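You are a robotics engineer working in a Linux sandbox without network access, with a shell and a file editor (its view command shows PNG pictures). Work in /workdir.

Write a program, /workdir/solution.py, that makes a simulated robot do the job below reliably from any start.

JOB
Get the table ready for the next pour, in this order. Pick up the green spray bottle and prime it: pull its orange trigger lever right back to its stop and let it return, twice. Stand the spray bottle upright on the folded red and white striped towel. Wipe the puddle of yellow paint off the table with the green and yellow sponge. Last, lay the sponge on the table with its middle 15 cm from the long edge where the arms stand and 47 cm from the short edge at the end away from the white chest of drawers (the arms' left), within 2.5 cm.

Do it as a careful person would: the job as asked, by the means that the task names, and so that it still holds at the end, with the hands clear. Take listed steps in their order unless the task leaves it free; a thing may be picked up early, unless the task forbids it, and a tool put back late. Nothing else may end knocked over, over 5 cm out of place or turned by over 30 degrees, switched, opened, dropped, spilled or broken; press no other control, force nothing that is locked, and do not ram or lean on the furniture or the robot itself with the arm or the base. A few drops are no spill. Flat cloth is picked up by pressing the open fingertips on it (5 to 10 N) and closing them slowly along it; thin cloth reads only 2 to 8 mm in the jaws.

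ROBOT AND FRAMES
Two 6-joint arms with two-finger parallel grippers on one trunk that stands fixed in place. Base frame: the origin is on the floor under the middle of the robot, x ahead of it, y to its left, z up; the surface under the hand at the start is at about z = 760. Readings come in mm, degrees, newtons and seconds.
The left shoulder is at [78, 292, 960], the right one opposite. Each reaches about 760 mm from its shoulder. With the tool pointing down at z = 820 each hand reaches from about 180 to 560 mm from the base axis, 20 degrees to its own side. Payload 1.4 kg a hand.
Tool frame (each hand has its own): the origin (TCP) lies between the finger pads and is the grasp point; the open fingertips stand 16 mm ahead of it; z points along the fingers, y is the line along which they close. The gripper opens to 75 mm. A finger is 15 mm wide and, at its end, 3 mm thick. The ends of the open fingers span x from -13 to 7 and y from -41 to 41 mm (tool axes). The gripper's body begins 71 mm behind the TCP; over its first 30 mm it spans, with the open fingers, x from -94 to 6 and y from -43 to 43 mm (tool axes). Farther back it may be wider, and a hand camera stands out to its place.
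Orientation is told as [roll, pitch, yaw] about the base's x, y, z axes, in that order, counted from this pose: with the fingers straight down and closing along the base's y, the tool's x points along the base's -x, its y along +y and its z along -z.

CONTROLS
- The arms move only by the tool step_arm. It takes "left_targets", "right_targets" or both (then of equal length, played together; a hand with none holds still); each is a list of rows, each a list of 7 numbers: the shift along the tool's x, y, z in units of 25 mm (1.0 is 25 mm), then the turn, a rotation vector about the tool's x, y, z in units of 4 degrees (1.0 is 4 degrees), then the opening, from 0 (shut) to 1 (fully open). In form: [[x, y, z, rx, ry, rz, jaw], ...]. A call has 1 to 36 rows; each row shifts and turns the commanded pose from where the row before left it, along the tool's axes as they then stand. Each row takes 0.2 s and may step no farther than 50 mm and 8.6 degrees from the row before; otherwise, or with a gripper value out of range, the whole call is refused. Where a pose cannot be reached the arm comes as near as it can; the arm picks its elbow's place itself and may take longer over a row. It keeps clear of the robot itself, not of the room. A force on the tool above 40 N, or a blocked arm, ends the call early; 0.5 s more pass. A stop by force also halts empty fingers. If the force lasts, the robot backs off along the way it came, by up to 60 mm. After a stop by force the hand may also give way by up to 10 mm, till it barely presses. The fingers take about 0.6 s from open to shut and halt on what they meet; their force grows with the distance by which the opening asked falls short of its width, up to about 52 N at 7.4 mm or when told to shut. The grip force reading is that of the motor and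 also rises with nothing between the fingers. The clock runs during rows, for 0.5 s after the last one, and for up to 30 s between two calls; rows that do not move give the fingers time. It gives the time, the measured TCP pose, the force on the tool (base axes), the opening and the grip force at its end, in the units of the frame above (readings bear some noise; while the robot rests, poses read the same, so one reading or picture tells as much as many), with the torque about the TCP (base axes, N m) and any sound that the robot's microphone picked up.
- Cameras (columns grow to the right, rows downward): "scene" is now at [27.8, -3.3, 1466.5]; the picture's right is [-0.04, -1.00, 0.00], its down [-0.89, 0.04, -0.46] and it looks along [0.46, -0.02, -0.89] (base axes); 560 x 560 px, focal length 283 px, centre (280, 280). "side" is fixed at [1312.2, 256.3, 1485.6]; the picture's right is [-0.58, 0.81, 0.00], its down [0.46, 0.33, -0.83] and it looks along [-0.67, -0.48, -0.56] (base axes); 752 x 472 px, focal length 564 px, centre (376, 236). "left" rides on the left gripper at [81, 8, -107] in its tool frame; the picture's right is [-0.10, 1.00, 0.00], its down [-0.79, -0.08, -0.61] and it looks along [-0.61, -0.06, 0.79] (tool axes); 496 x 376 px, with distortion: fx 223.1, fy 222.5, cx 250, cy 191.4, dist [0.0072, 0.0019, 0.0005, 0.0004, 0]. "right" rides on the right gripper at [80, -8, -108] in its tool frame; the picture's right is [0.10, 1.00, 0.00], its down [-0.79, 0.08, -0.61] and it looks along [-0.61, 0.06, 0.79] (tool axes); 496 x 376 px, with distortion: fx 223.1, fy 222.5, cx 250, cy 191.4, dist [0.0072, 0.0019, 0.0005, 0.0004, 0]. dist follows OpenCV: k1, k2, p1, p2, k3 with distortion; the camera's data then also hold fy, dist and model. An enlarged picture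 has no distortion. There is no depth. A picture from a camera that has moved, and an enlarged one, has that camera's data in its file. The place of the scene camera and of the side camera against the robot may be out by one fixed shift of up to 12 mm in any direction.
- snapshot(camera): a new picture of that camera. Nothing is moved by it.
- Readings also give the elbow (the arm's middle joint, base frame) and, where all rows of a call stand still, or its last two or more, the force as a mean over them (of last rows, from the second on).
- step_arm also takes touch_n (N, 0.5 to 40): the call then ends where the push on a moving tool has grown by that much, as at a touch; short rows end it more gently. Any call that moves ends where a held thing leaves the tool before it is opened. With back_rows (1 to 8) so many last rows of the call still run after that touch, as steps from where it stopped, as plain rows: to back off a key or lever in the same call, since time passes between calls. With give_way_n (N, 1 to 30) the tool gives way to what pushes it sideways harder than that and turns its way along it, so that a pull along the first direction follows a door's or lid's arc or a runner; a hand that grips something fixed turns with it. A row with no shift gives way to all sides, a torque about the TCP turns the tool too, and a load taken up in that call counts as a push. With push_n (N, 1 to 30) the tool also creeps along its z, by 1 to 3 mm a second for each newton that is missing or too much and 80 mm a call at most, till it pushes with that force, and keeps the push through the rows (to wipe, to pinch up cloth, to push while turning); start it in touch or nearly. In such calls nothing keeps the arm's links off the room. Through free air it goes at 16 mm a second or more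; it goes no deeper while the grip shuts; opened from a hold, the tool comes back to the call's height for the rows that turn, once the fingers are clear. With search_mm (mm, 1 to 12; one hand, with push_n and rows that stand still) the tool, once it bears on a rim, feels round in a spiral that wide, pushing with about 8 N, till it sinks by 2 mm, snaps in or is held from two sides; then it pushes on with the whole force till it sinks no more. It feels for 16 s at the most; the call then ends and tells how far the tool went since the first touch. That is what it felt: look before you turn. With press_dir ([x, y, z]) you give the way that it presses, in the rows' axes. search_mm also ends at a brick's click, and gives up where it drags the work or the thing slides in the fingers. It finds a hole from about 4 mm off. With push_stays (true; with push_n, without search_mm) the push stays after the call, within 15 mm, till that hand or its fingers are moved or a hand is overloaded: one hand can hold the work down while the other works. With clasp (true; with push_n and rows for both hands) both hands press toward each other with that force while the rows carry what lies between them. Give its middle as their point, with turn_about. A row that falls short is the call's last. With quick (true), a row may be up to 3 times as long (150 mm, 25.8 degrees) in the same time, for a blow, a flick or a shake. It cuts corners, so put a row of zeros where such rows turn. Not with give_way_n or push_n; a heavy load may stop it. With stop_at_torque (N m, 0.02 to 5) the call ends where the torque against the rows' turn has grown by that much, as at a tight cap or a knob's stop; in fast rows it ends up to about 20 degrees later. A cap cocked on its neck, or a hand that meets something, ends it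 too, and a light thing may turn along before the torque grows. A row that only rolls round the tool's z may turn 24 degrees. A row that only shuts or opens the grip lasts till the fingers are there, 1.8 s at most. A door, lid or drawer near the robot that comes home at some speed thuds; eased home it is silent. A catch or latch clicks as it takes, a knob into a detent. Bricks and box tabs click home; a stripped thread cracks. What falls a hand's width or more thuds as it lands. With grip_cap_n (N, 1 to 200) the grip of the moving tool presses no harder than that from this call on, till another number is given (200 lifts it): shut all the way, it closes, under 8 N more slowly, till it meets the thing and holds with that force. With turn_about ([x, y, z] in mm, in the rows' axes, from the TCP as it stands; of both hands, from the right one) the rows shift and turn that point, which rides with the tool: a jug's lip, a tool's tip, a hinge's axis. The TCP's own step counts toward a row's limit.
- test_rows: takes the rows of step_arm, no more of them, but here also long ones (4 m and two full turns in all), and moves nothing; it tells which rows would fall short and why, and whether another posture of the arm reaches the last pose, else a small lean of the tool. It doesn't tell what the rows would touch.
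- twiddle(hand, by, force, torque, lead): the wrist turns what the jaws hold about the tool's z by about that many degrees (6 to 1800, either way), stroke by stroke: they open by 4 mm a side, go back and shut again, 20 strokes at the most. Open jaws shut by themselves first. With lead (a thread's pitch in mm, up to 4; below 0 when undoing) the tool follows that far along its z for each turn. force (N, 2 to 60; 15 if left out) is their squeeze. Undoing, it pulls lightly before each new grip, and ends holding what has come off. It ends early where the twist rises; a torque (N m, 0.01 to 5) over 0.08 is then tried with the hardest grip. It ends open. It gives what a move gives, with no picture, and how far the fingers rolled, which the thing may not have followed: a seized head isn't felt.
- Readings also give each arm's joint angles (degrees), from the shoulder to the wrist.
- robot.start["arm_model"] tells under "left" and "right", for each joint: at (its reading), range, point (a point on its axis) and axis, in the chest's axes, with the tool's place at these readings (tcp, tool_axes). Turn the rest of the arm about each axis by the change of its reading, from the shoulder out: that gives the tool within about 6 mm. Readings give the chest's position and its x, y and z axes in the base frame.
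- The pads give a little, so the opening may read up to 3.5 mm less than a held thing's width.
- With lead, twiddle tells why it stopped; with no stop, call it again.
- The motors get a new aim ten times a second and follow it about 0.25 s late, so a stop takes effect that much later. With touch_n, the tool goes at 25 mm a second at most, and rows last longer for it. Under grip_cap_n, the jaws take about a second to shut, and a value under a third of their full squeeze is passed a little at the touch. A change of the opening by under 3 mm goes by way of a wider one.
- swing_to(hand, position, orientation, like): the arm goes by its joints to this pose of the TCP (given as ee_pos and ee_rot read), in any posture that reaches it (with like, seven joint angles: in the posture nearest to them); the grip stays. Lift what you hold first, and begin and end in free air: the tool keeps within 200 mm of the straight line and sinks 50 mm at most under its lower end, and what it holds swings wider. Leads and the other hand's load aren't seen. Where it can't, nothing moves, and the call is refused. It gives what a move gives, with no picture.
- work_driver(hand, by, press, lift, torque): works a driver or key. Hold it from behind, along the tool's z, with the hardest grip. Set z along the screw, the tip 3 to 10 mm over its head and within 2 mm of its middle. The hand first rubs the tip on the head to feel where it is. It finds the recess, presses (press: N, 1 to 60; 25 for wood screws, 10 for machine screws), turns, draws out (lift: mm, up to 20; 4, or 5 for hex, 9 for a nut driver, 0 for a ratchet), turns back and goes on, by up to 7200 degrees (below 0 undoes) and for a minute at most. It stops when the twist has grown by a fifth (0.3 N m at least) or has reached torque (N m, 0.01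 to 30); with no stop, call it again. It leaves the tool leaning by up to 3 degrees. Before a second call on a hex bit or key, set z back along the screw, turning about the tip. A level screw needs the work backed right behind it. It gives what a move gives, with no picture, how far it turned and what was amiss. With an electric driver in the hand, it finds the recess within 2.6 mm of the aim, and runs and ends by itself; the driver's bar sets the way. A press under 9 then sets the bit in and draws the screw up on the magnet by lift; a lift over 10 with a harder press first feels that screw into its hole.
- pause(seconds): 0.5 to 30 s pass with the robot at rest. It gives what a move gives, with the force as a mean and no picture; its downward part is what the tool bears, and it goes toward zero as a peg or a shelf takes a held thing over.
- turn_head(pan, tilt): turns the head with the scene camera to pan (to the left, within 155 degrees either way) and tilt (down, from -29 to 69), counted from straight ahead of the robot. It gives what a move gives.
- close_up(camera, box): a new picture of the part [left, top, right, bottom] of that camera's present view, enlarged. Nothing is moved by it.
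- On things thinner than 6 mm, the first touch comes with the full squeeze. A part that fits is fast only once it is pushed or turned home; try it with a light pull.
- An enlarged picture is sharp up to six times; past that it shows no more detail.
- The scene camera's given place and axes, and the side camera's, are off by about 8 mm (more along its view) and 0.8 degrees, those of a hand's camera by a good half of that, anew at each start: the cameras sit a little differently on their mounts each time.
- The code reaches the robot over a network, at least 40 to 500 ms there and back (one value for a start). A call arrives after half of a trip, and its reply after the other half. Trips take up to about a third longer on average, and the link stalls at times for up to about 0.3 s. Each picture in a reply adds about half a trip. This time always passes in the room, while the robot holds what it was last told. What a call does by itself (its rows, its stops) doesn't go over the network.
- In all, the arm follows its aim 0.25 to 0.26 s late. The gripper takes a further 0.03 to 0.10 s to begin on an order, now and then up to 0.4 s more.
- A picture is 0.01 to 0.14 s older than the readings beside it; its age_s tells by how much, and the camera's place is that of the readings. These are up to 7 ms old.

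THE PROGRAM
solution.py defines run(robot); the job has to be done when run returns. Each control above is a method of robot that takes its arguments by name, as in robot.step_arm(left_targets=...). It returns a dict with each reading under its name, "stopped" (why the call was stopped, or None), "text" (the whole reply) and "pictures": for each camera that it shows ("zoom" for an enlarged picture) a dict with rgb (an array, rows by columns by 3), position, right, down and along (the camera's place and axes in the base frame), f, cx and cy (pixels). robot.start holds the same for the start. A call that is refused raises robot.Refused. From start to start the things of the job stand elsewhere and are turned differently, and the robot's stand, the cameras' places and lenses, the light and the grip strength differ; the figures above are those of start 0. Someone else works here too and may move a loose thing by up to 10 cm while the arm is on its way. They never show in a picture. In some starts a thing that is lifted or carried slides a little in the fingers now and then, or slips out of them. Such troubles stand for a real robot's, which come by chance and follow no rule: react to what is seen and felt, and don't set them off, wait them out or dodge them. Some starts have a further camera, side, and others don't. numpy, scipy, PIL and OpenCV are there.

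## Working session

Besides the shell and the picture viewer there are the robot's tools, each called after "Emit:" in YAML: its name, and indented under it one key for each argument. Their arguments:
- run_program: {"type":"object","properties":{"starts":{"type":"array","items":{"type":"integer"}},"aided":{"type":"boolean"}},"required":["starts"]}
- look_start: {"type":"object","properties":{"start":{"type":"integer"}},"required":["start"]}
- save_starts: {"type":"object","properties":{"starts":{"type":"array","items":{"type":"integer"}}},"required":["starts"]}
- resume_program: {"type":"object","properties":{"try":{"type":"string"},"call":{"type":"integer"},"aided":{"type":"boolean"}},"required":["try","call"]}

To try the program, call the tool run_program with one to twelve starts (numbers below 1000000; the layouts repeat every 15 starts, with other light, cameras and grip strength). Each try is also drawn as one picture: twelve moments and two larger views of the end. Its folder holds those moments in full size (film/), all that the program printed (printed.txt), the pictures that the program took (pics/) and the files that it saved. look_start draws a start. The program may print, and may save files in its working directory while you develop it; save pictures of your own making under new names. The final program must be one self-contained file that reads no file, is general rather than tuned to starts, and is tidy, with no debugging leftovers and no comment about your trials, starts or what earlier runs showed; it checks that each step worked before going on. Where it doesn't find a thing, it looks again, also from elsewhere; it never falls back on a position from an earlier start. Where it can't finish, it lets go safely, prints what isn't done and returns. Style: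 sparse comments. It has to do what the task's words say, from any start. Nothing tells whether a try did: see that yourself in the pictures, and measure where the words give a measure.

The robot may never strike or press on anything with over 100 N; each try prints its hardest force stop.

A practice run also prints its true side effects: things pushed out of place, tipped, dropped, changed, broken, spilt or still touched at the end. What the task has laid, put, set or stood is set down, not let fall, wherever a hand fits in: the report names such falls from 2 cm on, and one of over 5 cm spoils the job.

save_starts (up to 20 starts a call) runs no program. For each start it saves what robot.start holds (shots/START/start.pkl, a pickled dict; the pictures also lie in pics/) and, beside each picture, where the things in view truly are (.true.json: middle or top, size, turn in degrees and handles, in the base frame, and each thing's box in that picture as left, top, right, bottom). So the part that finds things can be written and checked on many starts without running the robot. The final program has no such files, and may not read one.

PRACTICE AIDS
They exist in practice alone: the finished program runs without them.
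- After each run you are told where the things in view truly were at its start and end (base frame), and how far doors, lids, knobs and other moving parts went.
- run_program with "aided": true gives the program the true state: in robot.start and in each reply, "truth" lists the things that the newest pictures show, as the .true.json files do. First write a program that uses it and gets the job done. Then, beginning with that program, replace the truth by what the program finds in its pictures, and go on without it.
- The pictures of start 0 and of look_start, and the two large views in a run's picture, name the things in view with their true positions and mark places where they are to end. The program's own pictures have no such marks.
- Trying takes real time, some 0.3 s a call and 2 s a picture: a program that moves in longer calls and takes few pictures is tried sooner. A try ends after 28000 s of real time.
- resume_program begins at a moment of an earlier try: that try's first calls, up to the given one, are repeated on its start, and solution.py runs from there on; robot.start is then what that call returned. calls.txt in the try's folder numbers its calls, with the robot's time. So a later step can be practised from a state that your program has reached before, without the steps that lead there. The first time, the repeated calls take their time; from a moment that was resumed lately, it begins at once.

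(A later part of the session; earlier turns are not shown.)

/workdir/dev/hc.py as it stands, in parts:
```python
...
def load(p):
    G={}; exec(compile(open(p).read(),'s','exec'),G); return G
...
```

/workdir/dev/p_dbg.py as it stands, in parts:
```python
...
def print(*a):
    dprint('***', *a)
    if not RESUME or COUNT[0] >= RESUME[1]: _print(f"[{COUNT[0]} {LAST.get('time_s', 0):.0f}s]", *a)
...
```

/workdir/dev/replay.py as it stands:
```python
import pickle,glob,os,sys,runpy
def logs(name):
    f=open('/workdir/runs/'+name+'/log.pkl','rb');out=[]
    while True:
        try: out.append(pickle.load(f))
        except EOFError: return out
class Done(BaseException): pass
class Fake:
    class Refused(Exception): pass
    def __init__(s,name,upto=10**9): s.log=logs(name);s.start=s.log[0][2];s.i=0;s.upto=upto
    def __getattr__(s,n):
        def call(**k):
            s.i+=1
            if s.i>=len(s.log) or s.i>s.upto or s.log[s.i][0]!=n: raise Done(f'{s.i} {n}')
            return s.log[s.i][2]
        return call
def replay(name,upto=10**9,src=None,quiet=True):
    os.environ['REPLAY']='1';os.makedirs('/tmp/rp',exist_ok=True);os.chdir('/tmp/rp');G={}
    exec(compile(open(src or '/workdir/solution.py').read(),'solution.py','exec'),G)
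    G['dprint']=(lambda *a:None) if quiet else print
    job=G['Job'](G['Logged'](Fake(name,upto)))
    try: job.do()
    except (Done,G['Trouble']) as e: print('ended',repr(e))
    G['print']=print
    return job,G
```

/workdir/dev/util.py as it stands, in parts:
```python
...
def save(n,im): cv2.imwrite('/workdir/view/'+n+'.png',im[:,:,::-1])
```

```bash
cd /workdir; sed -n 1010,1510p solution.py
```

```text
                    self.places[shape] = pose
                    return pose
        raise Trouble(f'the {shape.name} is not to be seen')

    def find_towel(self):
        if self.towel is not None and not self.towel_moved():
            return
        for pan in WIDE_LOOKS:
            centre, whole, stripes = towel_patch(self.head.look(pan))
            if whole > .8:
                self.towel, self.towel_outline = centre, cv2.convexHull(stripes[:, :2].astype('f4'))
                return
        raise Trouble('the towel is not to be seen as a whole')

    def towel_moved(self):
        """Whether red stripes now show outside their patch; if so, the patch grows to take them in."""
        P, red = red_stripes(self.head.look())
        points = P[red & (flat_distance(P, self.towel) < 220)]
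        outside = sum(self.off_towel(point) > 12 for point in points)
        if outside > 130 + .05 * len(points):
            self.towel = None
            self.towel_outline = cv2.convexHull(np.vstack([self.towel_outline[:, 0], points[:, :2]]).astype('f4'))
        return self.towel is None

    def find_paint(self):
        for pan in WIDE_LOOKS:
            view = self.head.look(pan)
            marks = paint_marks(view, colours(view)['yellow'], np.array([500, 0]), 400, self.places.items())
            marks = [mark for mark in marks if len(mark) > 300 and 0 < self.on_table(mark.mean(0))[1] < FREE_DEPTH]
            if marks:
                self.paint = marks[0]
                return

    def survey(self):
        for arm in (self.left, self.right):
            self.park(arm)
        views = [self.head.look(0)]
        for pan in (35, 60):
            views.append(self.head.look(pan))
            self.table = find_table(views)
            if self.table:
                break
        else:
            raise Trouble("the table's edges are not to be seen")
        self.find_towel()
        self.find(SPONGE)

    def steer(self, arm, shape, spot, mm, deg):
        """Finds the hand's error against a thing from the hand's camera."""
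        view, pose = arm.view(), self.places[shape]
        pivot = pose[0] + pose[1] @ spot
        seen, share = follow(shape, view, pose, pivot, [mm] * 3 + [deg] * 3)
        if share < .5 or np.linalg.norm(seen[0] + seen[1] @ spot - pivot) > 2.5 * mm + 6:
            raise Trouble(f'the {shape.name} is not where it was')
        arm.learn_offset(seen, pose)

    def check_hold(self, arm):
        """Measures anew how the thing sits in the fingers."""
        shape = arm.thing
        if not arm.holds:
            raise Trouble(f'the {shape.name} has slipped out')
        view = arm.view()
        view = view.moved(*compose(inverse(arm.pose), (view.pos, view.axes)))
        fits = []
        for slide in (0, 12, 24):
            sunk = arm.hold[0] - slide * UP @ arm.pose[1], arm.hold[1]
            fits.append(follow(shape, view, sunk, np.zeros(3), (6, 1, 6, 1, 5, 1)))
            if fits[-1][1] > .45:
                break
        seen, share = max(fits, key=lambda fit: fit[1])
        if share < .3:
            raise Trouble(f'the {shape.name} does not sit in the hand as it did')
        arm.hold = seen
        if np.linalg.norm(inverse(seen)[0] - arm.grasp_point) > 12:
            raise Trouble(f'the {shape.name} has slid too far in the fingers')

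    def check_carried(self, arm):
        """Finds the hand's error from where the head camera sees the bottle that it carries."""
        believed = arm.carried
        view = self.head.zoom(middle(BOTTLE, believed), BOTTLE.radius + 20)
        seen, share = follow(BOTTLE, view, believed, arm.pose[0], (5, 5, 5, 2, 2, 2))
        if share > .5:
            arm.learn_offset(believed, seen)

    # Picking up and letting go

    def close_in(self, arm, shape, grasp, backs):
        """Brings the open hand to a grasp, given in the thing's frame, steering by its camera."""
        self.travel(arm, arm.joints(backed(compose(self.places[shape], grasp), backs[0])))
        self.steer(arm, shape, grasp[0], 12, 4)
        for back in backs[1:]:
            self.centre_on(arm, shape, grasp, back)

    def centre_on(self, arm, shape, grasp, back):
        goal = backed(compose(self.places[shape], grasp), back)
        for _ in range(4):
            arm.move(goal, 15)
            arm.settle()
            self.steer(arm, shape, grasp[0], 4, 1.5)
            miss = abs((arm.pose[0] - goal[0]) @ goal[1])
            if (miss < (3.5, 2.5, 4)).all():
                return
        if (miss > (7, 5, 8)).any():
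            raise Trouble(f'the {arm.hand} hand does not come to the {shape.name}')

    def take(self, arm, shape, grasp, backs, gape=1.0):
        arm.set_gape(gape)
        self.close_in(arm, shape, grasp, backs)
        arm.grip(0.0, 8, grip_cap_n=shape.squeeze)
        if not shape.widths[0] < arm.opening < shape.widths[1]:
            raise Trouble(f'the fingers did not close on the {shape.name} as they should')
        arm.thing, arm.hold = shape, compose(inverse(arm.pose), self.places.pop(shape))
        arm.grasp_point = grasp[0]
        self.check_hold(arm)

    def lift(self, arm):
        arm.load_at = arm.hold[0] + arm.hold[1] @ arm.thing.centre
        arm.move(raised(arm.target, 8), 2, load=-arm.thing.weight * UP)

    def bring(self, arm, pose, step=15.0, load=None):
        arm.move(compose(pose, inverse(arm.hold)), step, load)

    def note_release(self, arm):
        self.places[arm.thing] = arm.carried
        arm.thing, arm.load = None, np.zeros(3)

    def put_down(self, arm, pose):
        """Lowers the thing until it rests with a light push, and lets it go."""
        self.bring(arm, pose, 3)
        arm.trim = np.zeros(6)
        self.bring(arm, raised(pose, -3), .6, load=.5 * UP)
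        for jaw in np.linspace(min(arm.gape, arm.opening / 75 + .1), arm.gape, 3):
            arm.grip(jaw, 2)
        self.note_release(arm)
        self.retreat(arm)

    def retreat(self, arm):
        """Takes the open hand back and up, as far as it can go there, and parks it."""
        if abs(arm.want - PARKED).max() > 5:
            for back in [backed(arm.target, mm) for mm in (100, 70, 40)]:
                if slack(arm.hand, *back) > 0:
                    arm.move(back, 15)
                    break
            if self.ease(arm, [raised(arm.target, 60)], self.obstacles(arm)) > 8:
                arm.move(raised(arm.target, 60), 20)
        self.park(arm)

    def lower_here(self, arm):
        o, R = arm.carried
        ground = TABLE_Z if self.off_towel(o) > 0 else TOWEL_Z
        self.put_down(arm, raised((o, R), ground - o[2] - (arm.thing.corners @ R[2]).min()))

    def set_aside(self, arm):
        if arm.thing is SPONGE:
            self.put_down(arm, upright(arm.carried[0], SPONGE_Z, yaw_of(arm.carried)))
        elif lean(arm.carried) < 35:
            self.stand_bottle(arm, self.nearest_stand(arm), watch=False)
        else:
            self.lower_here(arm)

    def free_hands(self, set_down):
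        reply = self.robot.pause(seconds=1)
        for arm in (self.left, self.right):
            arm.read(reply)
            if arm.thing and not arm.holds:
                self.note_release(arm)
        for arm in (self.left, self.right):
            arm.regain_aim()
            if arm.thing:
                set_down(arm)
            arm.grip(arm.gape)
            self.retreat(arm)

    def recover(self):
        """Sets down what the hands still hold and parks them, in ever plainer ways if need be."""
        for set_down in (self.set_aside, self.set_aside, self.lower_here, self.note_release):
            try:
                self.free_hands(set_down)
                return True
            except Exception as trouble:
                print(f'letting go: {trouble}')
        return False

    # The bottle

    def is_free(self, P):
        """Whether the bottle could stand at P, clear of the other things."""
        return (70 < self.on_table(P)[1] < FREE_DEPTH - 70 and self.off_towel(P) > 60
                and flat_distance(P, self.places[SPONGE][0]) > 105
                and (self.paint is None or flat_distance(P, self.paint).min() > 50))

    def nearest_stand(self, arm):
        here, yaw = arm.carried[0], yaw_of(arm.carried)
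        around = [np.r_[here[:2], TABLE_Z] + r * heading(az) for r in range(0, 241, 20) for az in range(0, 360, 30)]
        spots = [P for P in around if self.is_free(P)] + [self.towel] * (self.pulls == 2 and self.towel is not None)
        for P in sorted(spots, key=lambda P: flat_distance(P, here)):
            turned, ease = self.best_yaw(arm, arm.hold, [P], yaw, enough=3)
            if ease > 2:
                return P, rz(turned)
        raise Trouble('there is no free place for the bottle')

    def head_grasp(self, arm, pose):
        """The best grasp from the sides of the spray head, and how freely the arm takes it."""
        options = []
        for grasp in ((HEAD_GRIP, tool(az, tilt)) for tilt in (55, 50, 60, 45, 65, 40) for az in (0, 180)):
            at = compose(pose, grasp)
            ease = self.ease(arm, [at, backed(at, 110), raised(at, PRIMING_HEIGHT)])
            if ease > 0 and arm is self.right:
                ease = min(ease, self.best_yaw(arm, inverse(grasp), [self.towel], yaw_of(pose))[1])
            options.append((grasp, ease))
        return max(options, key=lambda option: min(option[1], 15))

    def route(self, a, b, count):
        """Points from a to b, in a bow round the sponge if it lies in the way."""
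        t, side = np.linspace(0, 1, count + 1)[:, None], heading(azimuth(b - a) + 90)
        bows = [a + t * (b - a) + bow * np.sin(np.pi * t) * side for bow in (0, 30, -30, 60, -60, 100, -100)]
        return max(bows, key=lambda P: min(flat_distance(P, self.places[SPONGE][0]).min(), 100))

    def carry_bottle(self, arm, pose, watch=True):
        """Carries the bottle low over the ground, and checks the hold after each hop."""
        def hop(to):
            self.bring(arm, to, 12)
            if watch:
                self.check_hold(arm)
                if self.towel_moved():
                    raise Trouble('the towel has been moved')
            elif not arm.holds:
                raise Trouble('the bottle has slipped out')
            self.check_carried(arm)

        now = compose(arm.target, arm.hold)
        spin = wrap(yaw_of(pose) - yaw_of(now))
        count = int(max(flat_distance(now[0], pose[0]) / HOP, abs(spin) / 45)) + 1
        points, yaws = self.route(now[0], pose[0], count), yaw_of(now) + np.linspace(0, spin, count + 1)
        z = now[0][2]
        for i in range(count):
            before, z = z, LOW + (TOWEL_Z if min(map(self.off_towel, points[i:i + 2])) < 65 else TABLE_Z)
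            if z > before + 3:
                hop(upright(points[i], z, yaws[i]))
            hop(upright(points[i + 1], z, yaws[i + 1]))
        if abs(pose[0][2] - z) > 1:
            hop(pose)

    def stand_bottle(self, arm, pose, watch=True):
        self.carry_bottle(arm, raised(pose, LOW), watch)
        self.bring(arm, raised(pose, 10), 5)
        arm.settle(3)
        self.put_down(arm, pose)

    def turn_for_right_hand(self, pose):
        """The left hand stands the bottle where, and as, the right one can take it."""
        grasp, ease = self.head_grasp(self.left, pose)
        if ease < 0:
            raise Trouble('neither hand can take the bottle by its head')

        def reach(hand, there, grasp):
            at = compose(there, grasp)
            return min(slack(hand, *at), slack(hand, *backed(at, 110)))

        def worth(there):
            for_right = max(reach('right', there, (HEAD_GRIP, tool(az, 55))) for az in (0, 180))
            effort = flat_distance(there[0], pose[0]) + abs(wrap(yaw_of(there) - yaw_of(pose)))
            return min(reach('left', there, grasp), for_right, 25) - effort / 20

        spots = [pose[0]] + [P for P in spots_between_arms() if self.is_free(P)]
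        there = max(((P, rz(yaw_of(pose) + spin)) for P in spots for spin in range(-120, 121, 15)), key=worth)
        self.take(self.left, BOTTLE, grasp, (110, 55, 0))
        self.lift(self.left)
        self.stand_bottle(self.left, there)

    def tipping_spin(self, arm, pose, grasp):
        """How freely the arm can tip up the lying bottle at best, and the spin for that."""
        def worth(spin):
            path = [compose(at, grasp) for at in tipped_up(pose, spin, np.linspace(0, 1, 7))]
            ease = self.ease(arm, [backed(path[0], 90), *path, raised(path[-1], 35)], self.obstacles(arm, BOTTLE))
            return min(ease, 20) - abs(spin) / 100

        return max((worth(spin), spin) for spin in range(-150, 151, 30))

    def right_bottle(self, pose):
        """Takes the lying bottle by its neck, tips it up and stands it on a free place."""
        az = azimuth(pose[1][:, 2])
        grips = [(143, tool(az, -tilt)) for tilt in (12, 0)] + [(152, tool(az + 180, tilt)) for tilt in (30, 15, 0)]
        options = [(arm, (height * UP + 3 * UP @ pose[1], rz(roll) @ pose[1].T @ R))
                   for arm in (self.right, self.left) for roll in (0, 8, -8, 16, -16) for height, R in grips]
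        arm, grasp = max(options, key=lambda option: self.tipping_spin(option[0], pose, option[1])[0])
        if self.tipping_spin(arm, pose, grasp)[0] < -2:
            raise Trouble('the bottle lies where neither hand can stand it up')
        self.take(arm, BOTTLE, grasp, (90, 45, 0), gape=.68)
        pose = compose(arm.target, arm.hold)
        path = tipped_up(pose, self.tipping_spin(arm, pose, inverse(arm.hold))[1], eased(36))
        arm.play([arm.joints(compose(at, inverse(arm.hold))) for at in path])
        self.check_hold(arm)
        self.check_carried(arm)
        self.lift(arm)
        self.stand_bottle(arm, self.nearest_stand(arm))

    def take_bottle(self):
        for _ in range(4):
            pose = self.find(BOTTLE)
            if lean(pose) > 45:
                self.right_bottle(pose)
                continue
            grasp, ease = self.head_grasp(self.right, pose)
            if ease > 6:
                self.take(self.right, BOTTLE, grasp, (110, 55, 0))
                return self.lift(self.right)
            self.turn_for_right_hand(pose)
        raise Trouble('the right hand cannot take the bottle')

    def priming_place(self):
        """Where the right hand should hold the bottle, and from which side the left hand should come."""
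        here, sponge, options = self.right.carried[0], balls_of(SPONGE, self.places[SPONGE]), []
        for P in [P for P in [here] + spots_between_arms() if self.is_free(P)] or [here]:
            for yaw in range(0, 360, 10):
                pose = upright(P, TABLE_Z + PRIMING_HEIGHT, yaw)
                held = slack('right', *compose(pose, inverse(self.right.hold)))
                for side in (90, -90) if held > 0 else ():
                    level, pitched = (compose(pose, grasp) for grasp in trigger_grasps(side))
                    ease = min(held, slack('left', *pitched), slack('left', *backed(level, 100)), 16)
                    options.append((ease - flat_distance(P, here) / 25, pose, side))
        for _, pose, side in sorted(options, key=lambda option: -option[0]):
            level, pitched = (compose(pose, grasp) for grasp in trigger_grasps(side))
            if self.ease(self.left, [pitched, backed(level, 100), backed(level, 150)], [sponge]) > 4:
                return pose, side
        raise Trouble('there is no room to prime the bottle')

    def trigger_angle(self):
        view = self.left.view()
        seen, _ = follow(BOTTLE, view, self.places[BOTTLE], self.left.pose[0], (5, 5, 5, 3, 3, 3))
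        return lever_angle(view, seen)

    def pull_trigger(self):
        """One squeeze and release; true if the lever was seen at its stop and then back at rest."""
        self.left.grip(0.0, 10, grip_cap_n=35)
        pulled = 34 < self.left.opening < 57 and self.trigger_angle() > 13
        self.left.grip(1.0, 6)
        return pulled and self.trigger_angle() < 7

    def prime(self):
        left, right = self.left, self.right
        self.find_towel()
        self.find(BOTTLE)
        self.find_paint()
        self.take_bottle()
        pose, side = self.priming_place()
        level, pitched = trigger_grasps(side)
        self.carry_bottle(right, pose)
        self.places[BOTTLE] = right.carried
        self.close_in(left, BOTTLE, level, (100, 45))
        for deeper in (0, 3, 6):
            if self.pulls < 2:
                self.centre_on(left, BOTTLE, pitched, -deeper)
            while self.pulls < 2 and self.pull_trigger():
                self.pulls += 1
        left.move(backed(compose(self.places[BOTTLE], level), 45), 15)
        self.retreat(left)
        del self.places[BOTTLE]
        if self.pulls < 2:
            raise Trouble('the trigger did not go back to its stop')

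    def bottle_stands(self):
        self.find_towel()
        pose = self.find(BOTTLE)
        return lean(pose) < 8 and flat_distance(pose[0], self.towel) < 35

    def stand_on_towel(self):
        arm = self.right
        if not arm.thing:
            if self.bottle_stands():
                return
            self.take_bottle()
        self.check_hold(arm)
        self.stand_bottle(arm, (self.towel, rz(self.best_yaw(arm, arm.hold, [self.towel], yaw_of(arm.carried))[0])))
        if not self.bottle_stands():
            raise Trouble('the bottle does not stand on the middle of the towel')

    # The sponge

    def take_sponge(self, needed):
        """Picks up the sponge across its width, so that it can be had at the needed points."""
        arm, pose, options = self.left, self.find(SPONGE), []
        others = self.obstacles(arm, SPONGE)
        for tilt in (30, 25, 35, 20, 15, 10):
            for az in (0, 180):
                grasp = (SPONGE_GRIP, tool(az, tilt))
                at = compose(pose, grasp)
                ease = self.ease(arm, [at, backed(at, 90)], others)
                if ease > 0:
                    ease = min(ease, self.best_yaw(arm, inverse(grasp), needed, yaw_of(pose), others)[1])
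                options.append((grasp, ease))
        grasp, ease = max(options, key=lambda option: min(option[1], 10))
        if ease < 0:
            raise Trouble('the left hand cannot take the sponge')
        self.sponge_yaw = yaw_of(pose)
        self.take(arm, SPONGE, grasp, (90, 42, 0))
        self.lift(arm)
        self.bring(arm, raised(arm.carried, 14), 8)

    def strokes(self, paint):
        """A path to and fro along the table that covers the paint several times."""
        along, inward = self.on_table(paint)
        ends = along.min() - 40, along.max() + 40
        mid, half = (inward.min() + inward.max()) / 2, max(np.ptp(inward) / 2 - 10, 10)
        lanes = [mid, *np.linspace(mid - half, mid + half, int(half / 12) + 2), mid, mid]
        return [self.table_point(ends[(i + k) % 2], lane) + (SPONGE_Z - TABLE_Z) * UP
                for i, lane in enumerate(lanes) for k in (0, 1)]

    def rub(self, arm, path):
        yaw, _ = self.best_yaw(arm, arm.hold, path, yaw_of(arm.carried), self.obstacles(arm))
        self.bring(arm, (path[0] + 18 * UP, rz(yaw)))
        arm.settle(3)
        self.check_hold(arm)
        self.bring(arm, (path[0], rz(yaw)), 4)
        self.bring(arm, (path[0] - 4 * UP, rz(yaw)), 1, load=WIPE_FORCE * UP)
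        for P in path[1:]:
            if flat_distance(P, compose(arm.target, arm.hold)[0]) > 1:
                self.bring(arm, (P - 4 * UP, rz(yaw)), 14)
        self.bring(arm, (path[-1], rz(yaw)), 1, load=np.zeros(3))
        self.bring(arm, (path[-1] + 20 * UP, rz(yaw)), 6)

    def paint_left(self, arm, paint):
        """Holds the sponge aside and looks at the place where the paint was."""
        centre, eye = paint.mean(0), self.head.look().pos
        along, inward = self.on_table(centre)
        options = []
        for du, dn in ((du, dn) for du in (-130, -170, -210, 130) for dn in (0, -50, -100)):
            P = self.table_point(along + du, inward + dn) + (SPONGE_Z + 20 - TABLE_Z) * UP
            yaw, ease = self.best_yaw(arm, arm.hold, [P], yaw_of(arm.carried), self.obstacles(arm))
            if ease > 3:
                balls = arm_balls(arm.hand, joints_for(arm.hand, *compose((P, rz(yaw)), inverse(arm.hold))))
                options.append((min((off_segment(balls[:, :3], eye, centre) - balls[:, 3]).min(), 45), (P, rz(yaw))))
        if not options:
            raise Trouble('the hand cannot get out of the way of the view')
        _, pose = max(options, key=lambda option: option[0])
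        self.bring(arm, pose)
        view = self.head.zoom(centre, 130)
        marks = [mark for mark in paint_marks(view, yellow_tinge(view), centre, 80, [(SPONGE, arm.carried)])
                 if len(mark) > 5 and flat_distance(mark.mean(0), arm.carried[0]) > 75]
        return np.vstack(marks) if marks else None

    def wipe(self):
        arm = self.left
        self.find(SPONGE)
        self.find_paint()
        paint = self.paint
        if paint is None:
            raise Trouble('the paint is not to be seen')
        self.take_sponge(self.strokes(paint))
        for _ in range(4):
            self.rub(arm, self.strokes(paint))
            paint = self.paint_left(arm, self.paint)
            if paint is None:
                return
        raise Trouble('some paint is left on the table')

    def lay_sponge(self):
        arm = self.left
        goal = self.table_point(GOAL_ALONG - RIM, GOAL_IN) + (SPONGE_Z - TABLE_Z) * UP
        if not arm.thing:
            if flat_distance(self.find(SPONGE)[0], goal) < 9:
                return
            self.take_sponge([goal])
        pose = goal, rz(self.best_yaw(arm, arm.hold, [goal], self.sponge_yaw, self.obstacles(arm))[0])
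        self.bring(arm, raised(pose, 16))
        self.check_hold(arm)
        self.bring(arm, raised(pose, 10), 5)
        arm.settle()
        self.put_down(arm, pose)
        off = flat_distance(self.find(SPONGE)[0], goal)
        if off > 9:
            raise Trouble(f'the sponge lies {off:.0f} mm off its place')

    def attempt(self, step, tries=8):
        for _ in range(tries):
            try:
                step()
                return True
            except Exception as trouble:
                print(f'{step.__name__}: {trouble}')
            if not self.recover():
                break
        return False

    def do(self):
        steps = [(self.survey, 'finding the things'),
                 (self.prime, 'priming the bottle'),
                 (self.stand_on_towel, 'standing the bottle on the towel'),
                 (self.wipe, 'wiping up the paint'),
                 (self.lay_sponge, 'laying the sponge in its place'),
                 (self.stand_on_towel, 'the last check of the bottle')]
        for i, (step, _) in enumerate(steps):
            if not self.attempt(step):
                print('Not done:', ', '.join(name for _, name in steps[i:]))
                return
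        print('Done.')


def run(robot):
    Job(robot).do()
```

```bash
cd /workdir; cat > /tmp/pm.py <<'E'
import sys, glob, json
import numpy as np, cv2
from PIL import Image, ImageDraw
run, a, b = sys.argv[1], int(sys.argv[2]), int(sys.argv[3])
W=330
M=Image.new('RGB',(W*6,W*4))
for i,s in enumerate(range(a,b+1)):
    d=f'runs/{run}_start{s}/pics/'
    zs=sorted(glob.glob(d+'*_zoom.png'))
    z=zs[-3]
    jz=json.load(open(z[:-4]+'.json'))
    # same region from an early wide picture at the same head pose
    sc=sorted(glob.glob(d+'*_scene.png'))
    def cam(p): return json.load(open(p[:-4]+'.json'))
    early=[p for p in sc if np.allclose(cam(p)['along'],jz['along'],atol=2e-3)][0]
    je=cam(early)
    k=jz['f']/je['f']
    Mx=np.array([[k,0,jz['cx']-k*je['cx']],[0,k,jz['cy']-k*je['cy']]])
    before=cv2.warpAffine(np.array(Image.open(early).convert('RGB')),Mx,(560,560),flags=cv2.INTER_CUBIC)
    A=Image.fromarray(before).resize((W,W),Image.LANCZOS); B=Image.open(z).convert('RGB').resize((W,W),Image.LANCZOS)
    ImageDraw.Draw(A).text((4,4),f'{s} before',fill=(255,0,0)); ImageDraw.Draw(B).text((4,4),f'{s} after',fill=(255,0,0))
    M.paste(A,((i%3)*2*W,(i//3)*W)); M.paste(B,((i%3)*2*W+W,(i//3)*W))
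M.save('/tmp/paint.png')
E
python3 /tmp/pm.py 024 52 63; cmp solution.py runs/024_start52/solution.py && echo same
```

```text
same
```

View /tmp/paint.png

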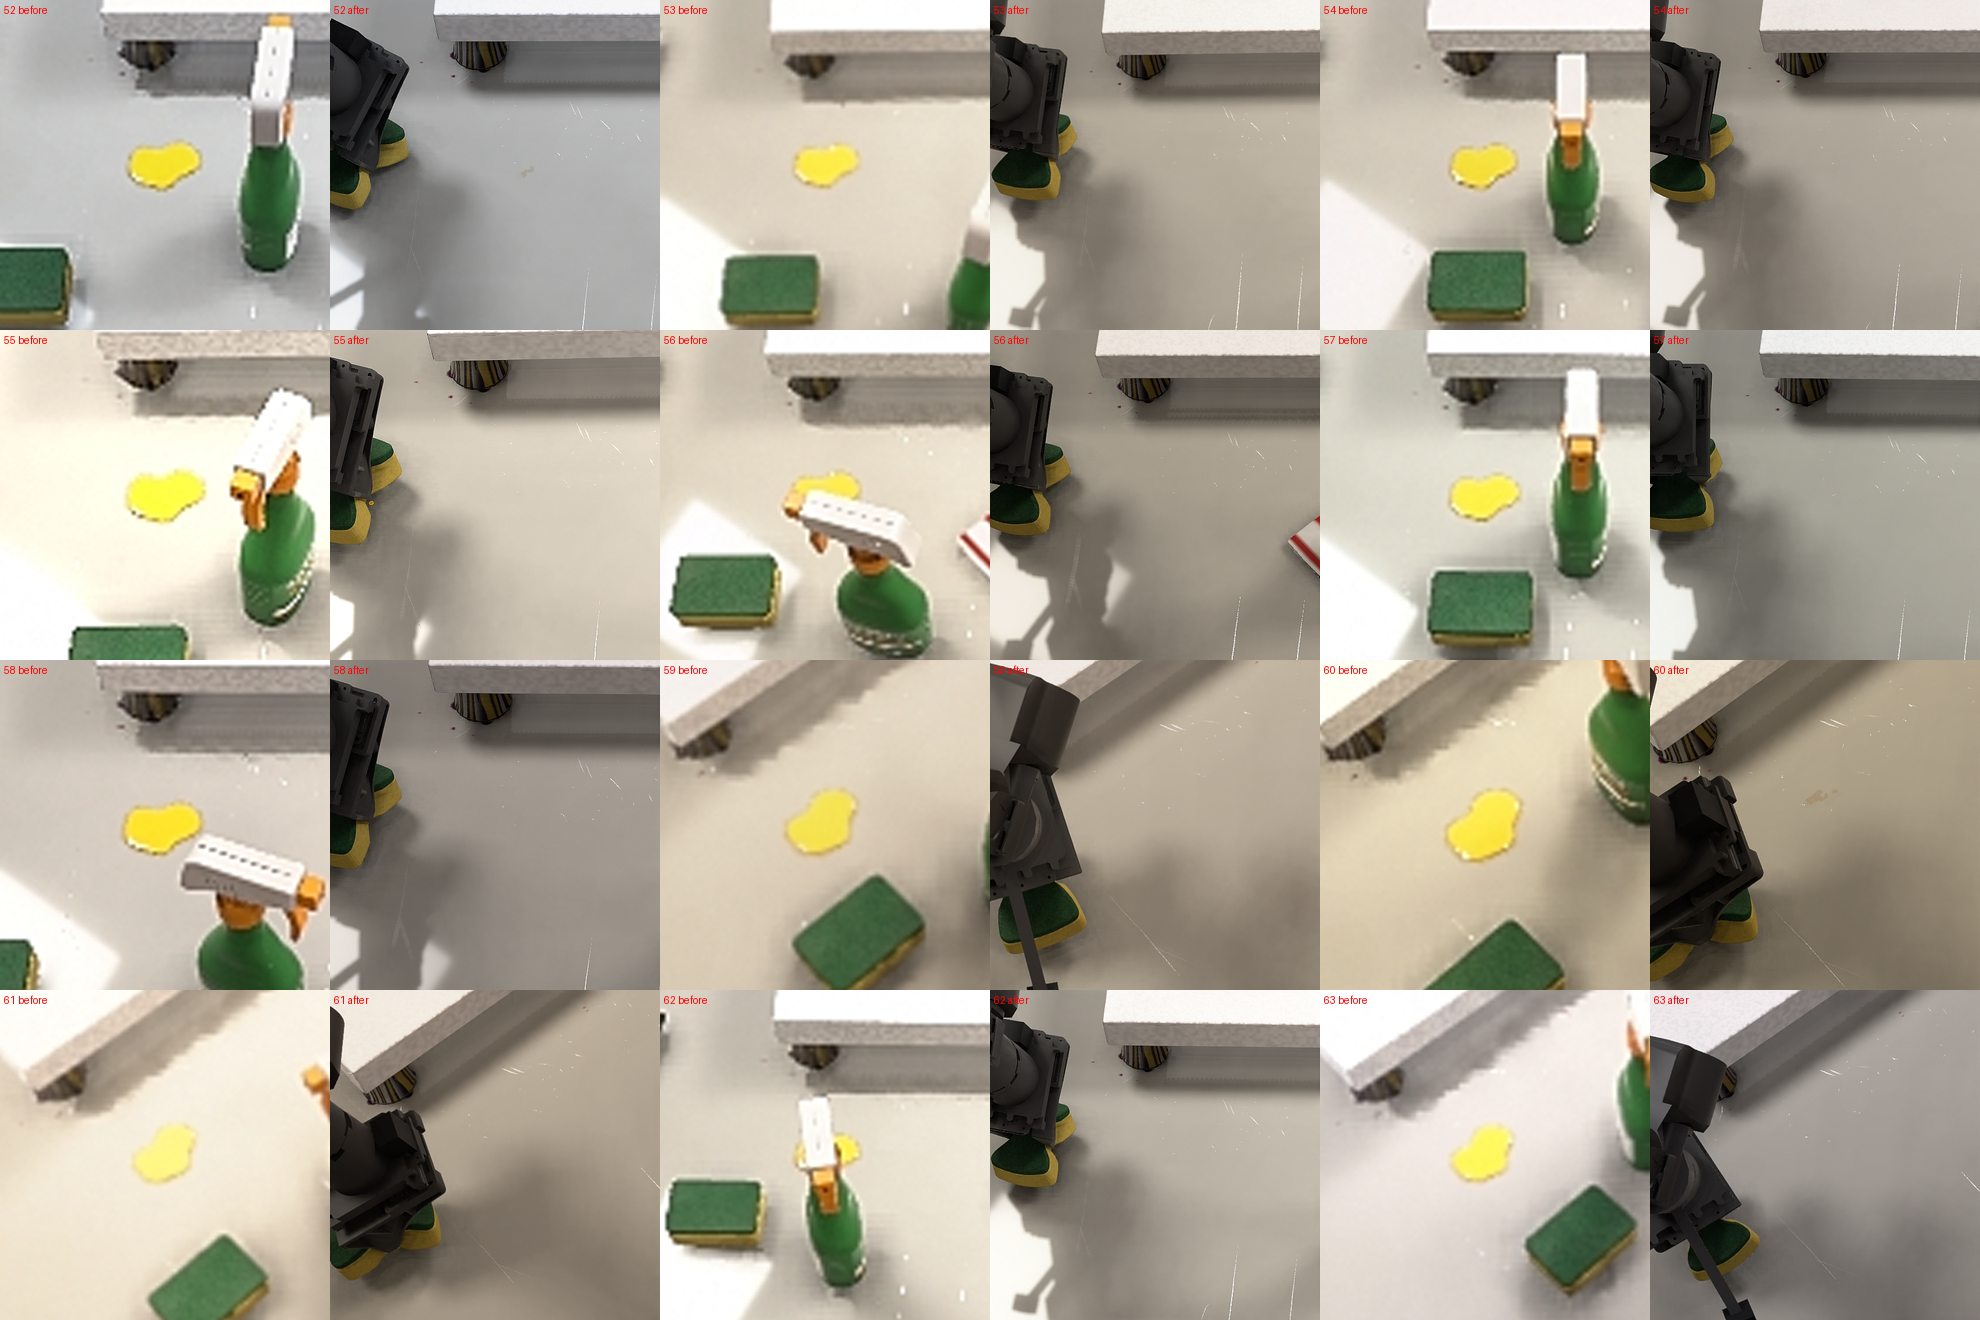

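```bash
cd /workdir; cat > /tmp/tg.py <<'E'
import sys, glob, json
import numpy as np, cv2
from PIL import Image, ImageDraw
rows=[]
for s in (52,60,55,59):
    z=sorted(glob.glob(f'runs/024_start{s}/pics/*_zoom.png'))[-3]
    rgb=np.array(Image.open(z).convert('RGB'))
    r,g,b=cv2.split(cv2.GaussianBlur(rgb.astype('f4'),(0,0),1.5))
    lv=(r+g)/2; t=(lv-b)/(lv+15)
    d=t-np.median(t)
    loc=t-cv2.medianBlur(np.clip(t*400+100,0,255).astype('u1'),81).astype('f4')/400+.25
    c=slice(170,390)
    print(s,'max over global',d[c,c].max().round(3),'max over local',loc[c,c].max().round(3),'std',loc[c,c].std().round(4), len(glob.glob(f'runs/024_start{s}/pics/*_zoom.png')))
    vis=lambda x: cv2.cvtColor(np.clip(x*2000+60,0,255).astype('u1'),cv2.COLOR_GRAY2RGB)
    rows.append(np.vstack([rgb,vis(loc)]))
Image.fromarray(np.hstack(rows)).resize((1800,900)).save('/tmp/tg.png')
E
python3 /tmp/tg.py; tail -42 runs/024_start60/calls.txt | cut -c1-150
```

```text
52 max over global 0.108 max over local 0.109 std 0.0045 23
60 max over global 0.089 max over local 0.09 std 0.0075 23
55 max over global 0.013 max over local 0.008 std 0.0017 25
59 max over global 0.014 max over local 0.009 std 0.0018 25
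134 149.0 s step_arm
135 149.1 s snapshot
136 153.6 s step_arm
137 153.7 s snapshot
138 155.9 s step_arm
139 157.3 s step_arm
140 160.7 s step_arm
141 160.8 s snapshot
142 162.9 s step_arm
143 165.0 s step_arm
144 169.2 s step_arm
145 170.6 s step_arm
146 174.8 s step_arm
147 176.1 s step_arm
148 180.3 s step_arm
149 182.2 s step_arm
150 186.4 s step_arm
151 187.7 s step_arm
152 191.9 s step_arm
153 196.1 s step_arm
154 198.1 s step_arm
155 199.8 s step_arm
156 199.9 s snapshot
157 202.1 s step_arm
158 202.2 s close_up
159 206.4 s step_arm
160 206.4 s snapshot
161 207.7 s step_arm
162 209.7 s step_arm
163 212.1 s step_arm
164 213.2 s step_arm
165 214.4 s step_arm
166 215.8 s step_arm
167 218.7 s step_arm
168 220.5 s step_arm
169 224.8 s step_arm
170 225.6 s swing_to
171 225.6 s snapshot
172 226.8 s close_up
173 227.5 s snapshot
174 227.7 s snapshot
175 229.3 s close_up
```

View /tmp/tg.png

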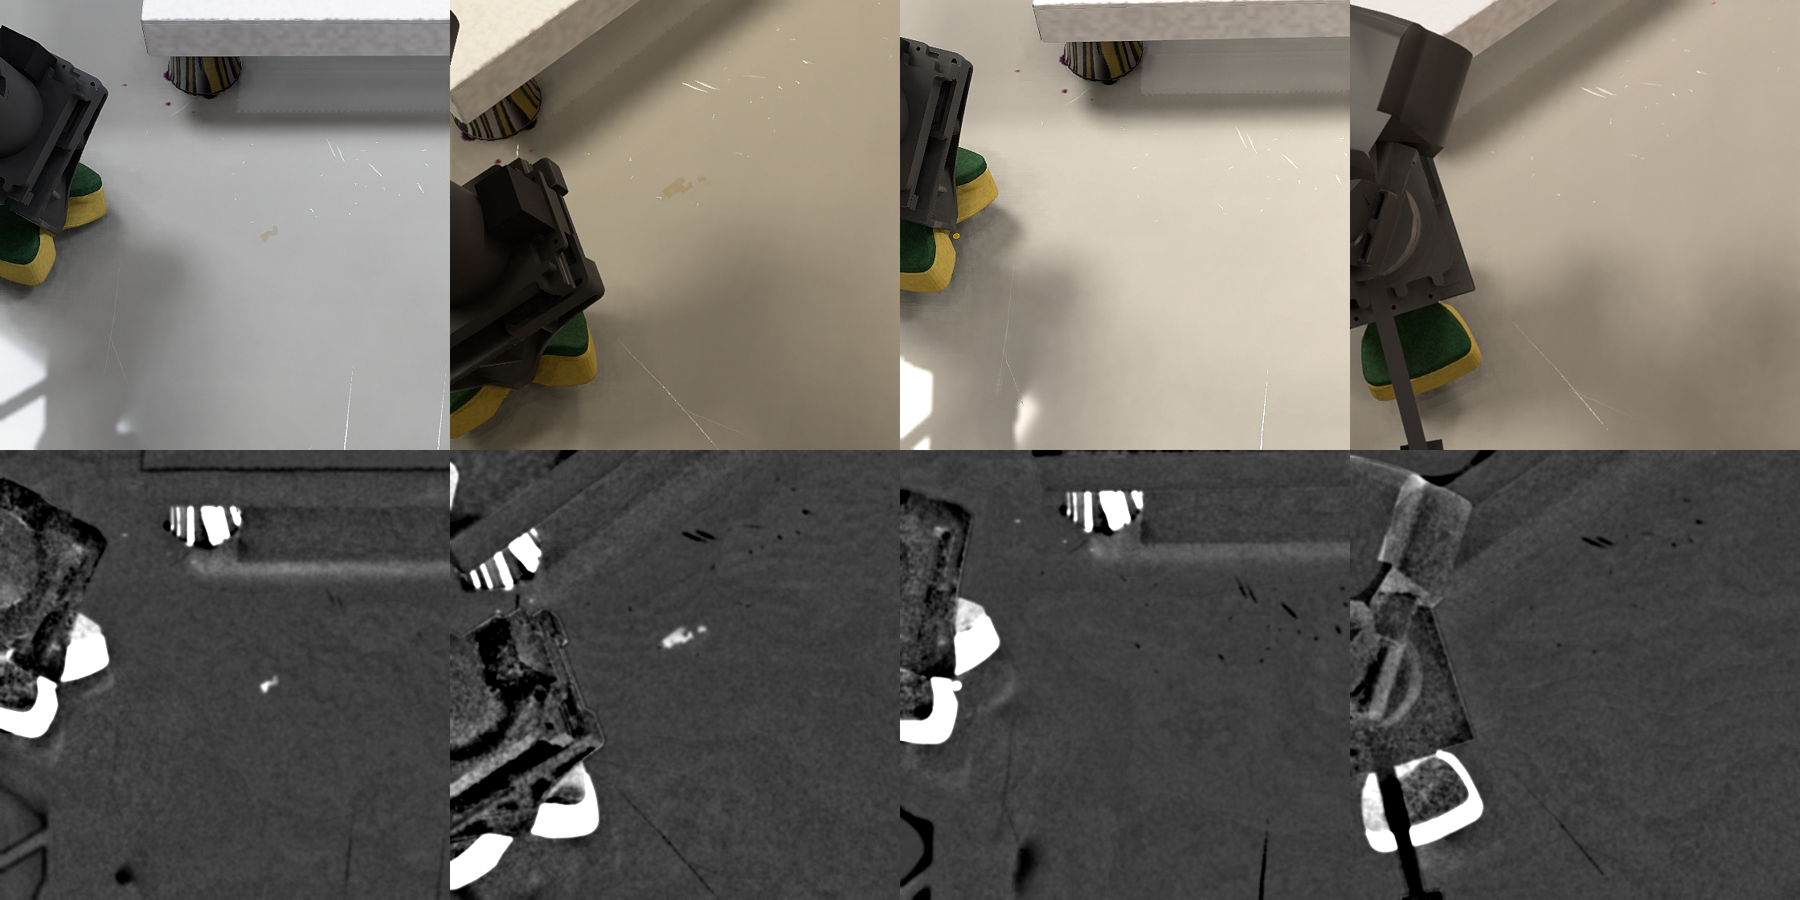

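```bash
cd /workdir; cat > /tmp/dots.py <<'E'
import sys, glob, json
import numpy as np, cv2
from PIL import Image, ImageDraw
run=sys.argv[1]; a,b=int(sys.argv[2]),int(sys.argv[3])
W=330
M=Image.new('RGB',(W*6,W*2))
for i,s in enumerate(range(a,b+1)):
    z=sorted(glob.glob(f'runs/{run}_start{s}/pics/*_zoom.png'))[-2]
    B=Image.open(z).convert('RGB').resize((W,W),Image.LANCZOS)
    ImageDraw.Draw(B).text((4,4),f'{s}',fill=(255,0,0))
    M.paste(B,((i%6)*W,(i//6)*W))
M.save('/tmp/dots.png')
E
python3 /tmp/dots.py 024 52 63; ls runs | sed 's/_.*//' | uniq -c | tr '\n' ' '; python3 - <<'E'
from PIL import Image
import glob
fs=sorted(glob.glob('/workdir/runs/024_start55/pics/*.png'))
print([f.split('/')[-1] for f in fs[-14:]])
E
```

```text
      1 002      12 003       1 004       2 005       1 006       1 007       1 008       1 009       1 010       4 011      11 012       4 013      12 014       6 015       6 016       6 017      12 018       2 019       8 020      12 024 ['176_zoom.png', '178_left.png', '180_left.png', '183_left.png', '185_left.png', '191_left.png', '208_scene.png', '210_zoom.png', '213_left.png', '225_scene.png', '226_zoom.png', '227_scene.png', '228_scene.png', '229_zoom.png']
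```

View /tmp/dots.png

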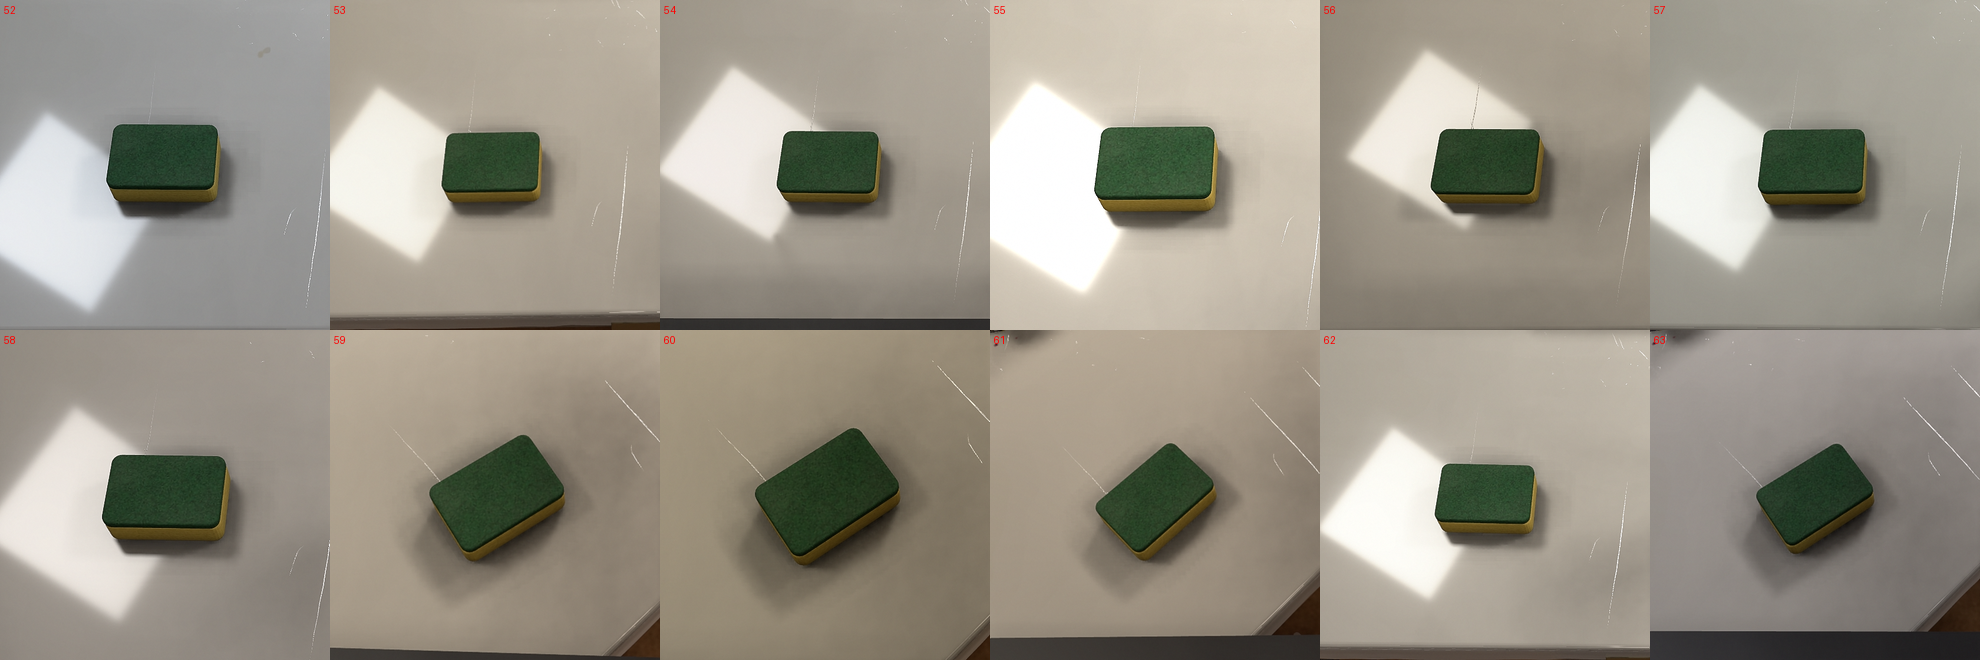

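```bash
cd /workdir; python3 - <<'E'
from PIL import Image
d='runs/024_start55/pics/'
a=Image.open(d+'210_zoom.png').crop((0,190,200,390)).resize((600,600),Image.LANCZOS)
b=Image.open(d+'213_left.png').resize((791,600),Image.LANCZOS)
c=Image.open(d+'225_scene.png').crop((170,210,300,340)).resize((600,600),Image.LANCZOS)
M=Image.new('RGB',(1991,600)); M.paste(a,(0,0)); M.paste(b,(600,0)); M.paste(c,(1391,0)); M.save('/tmp/d55.png')
E
cat dev/tr.py | head -30; cat dev/build.sh
```

```text
import sys,numpy as np
from replay import logs
L=logs(sys.argv[1]);a,b=map(int,sys.argv[2].split('-'))
for i in range(a,min(b+1,len(L))):
    n,k,r=L[i]
    t={x['name']:x for x in r.get('truth') or []}
    s=f"{i} {n} t={r.get('time_s')} "
    for h in('left','right'):
        if h+'_targets' in k or k.get('hand')==h: s+=f"{h} rows={len(k.get(h+'_targets',[]))} {r[h+'_ee_pos']} open {r[h+'_opening']} F {r[h+'_ft_force']} "
    for nm in('small spray bottle','folded tea towel','sponge'):
        if nm in t: s+=f"| {nm[-6:]} {t[nm].get('centre')} tilt {t[nm].get('tilt')} "
    if r.get('stopped'): s+=' STOP '+r['stopped'][:40]
    if 'sound' in r.get('text','').lower(): s+=' '+[l for l in r['text'].split('\n') if 'sound' in l.lower()][0]
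    print(s, list(r.get('pictures',{})))
#!/bin/bash
cd /workdir/dev
if [ "$1" = final ]; then cat p_cam.py p_fit.py p_arm.py p_see.py p_job.py | grep -v '#D$' > ../solution.py
else cat p_cam.py p_fit.py p_arm.py p_see.py p_dbg.py p_job.py $1 | sed -E '/#D$/ s/\bprint\(/dprint(/g' > ../solution.py; fi
python3 -c "import runpy;runpy.run_path('/workdir/solution.py')"
```

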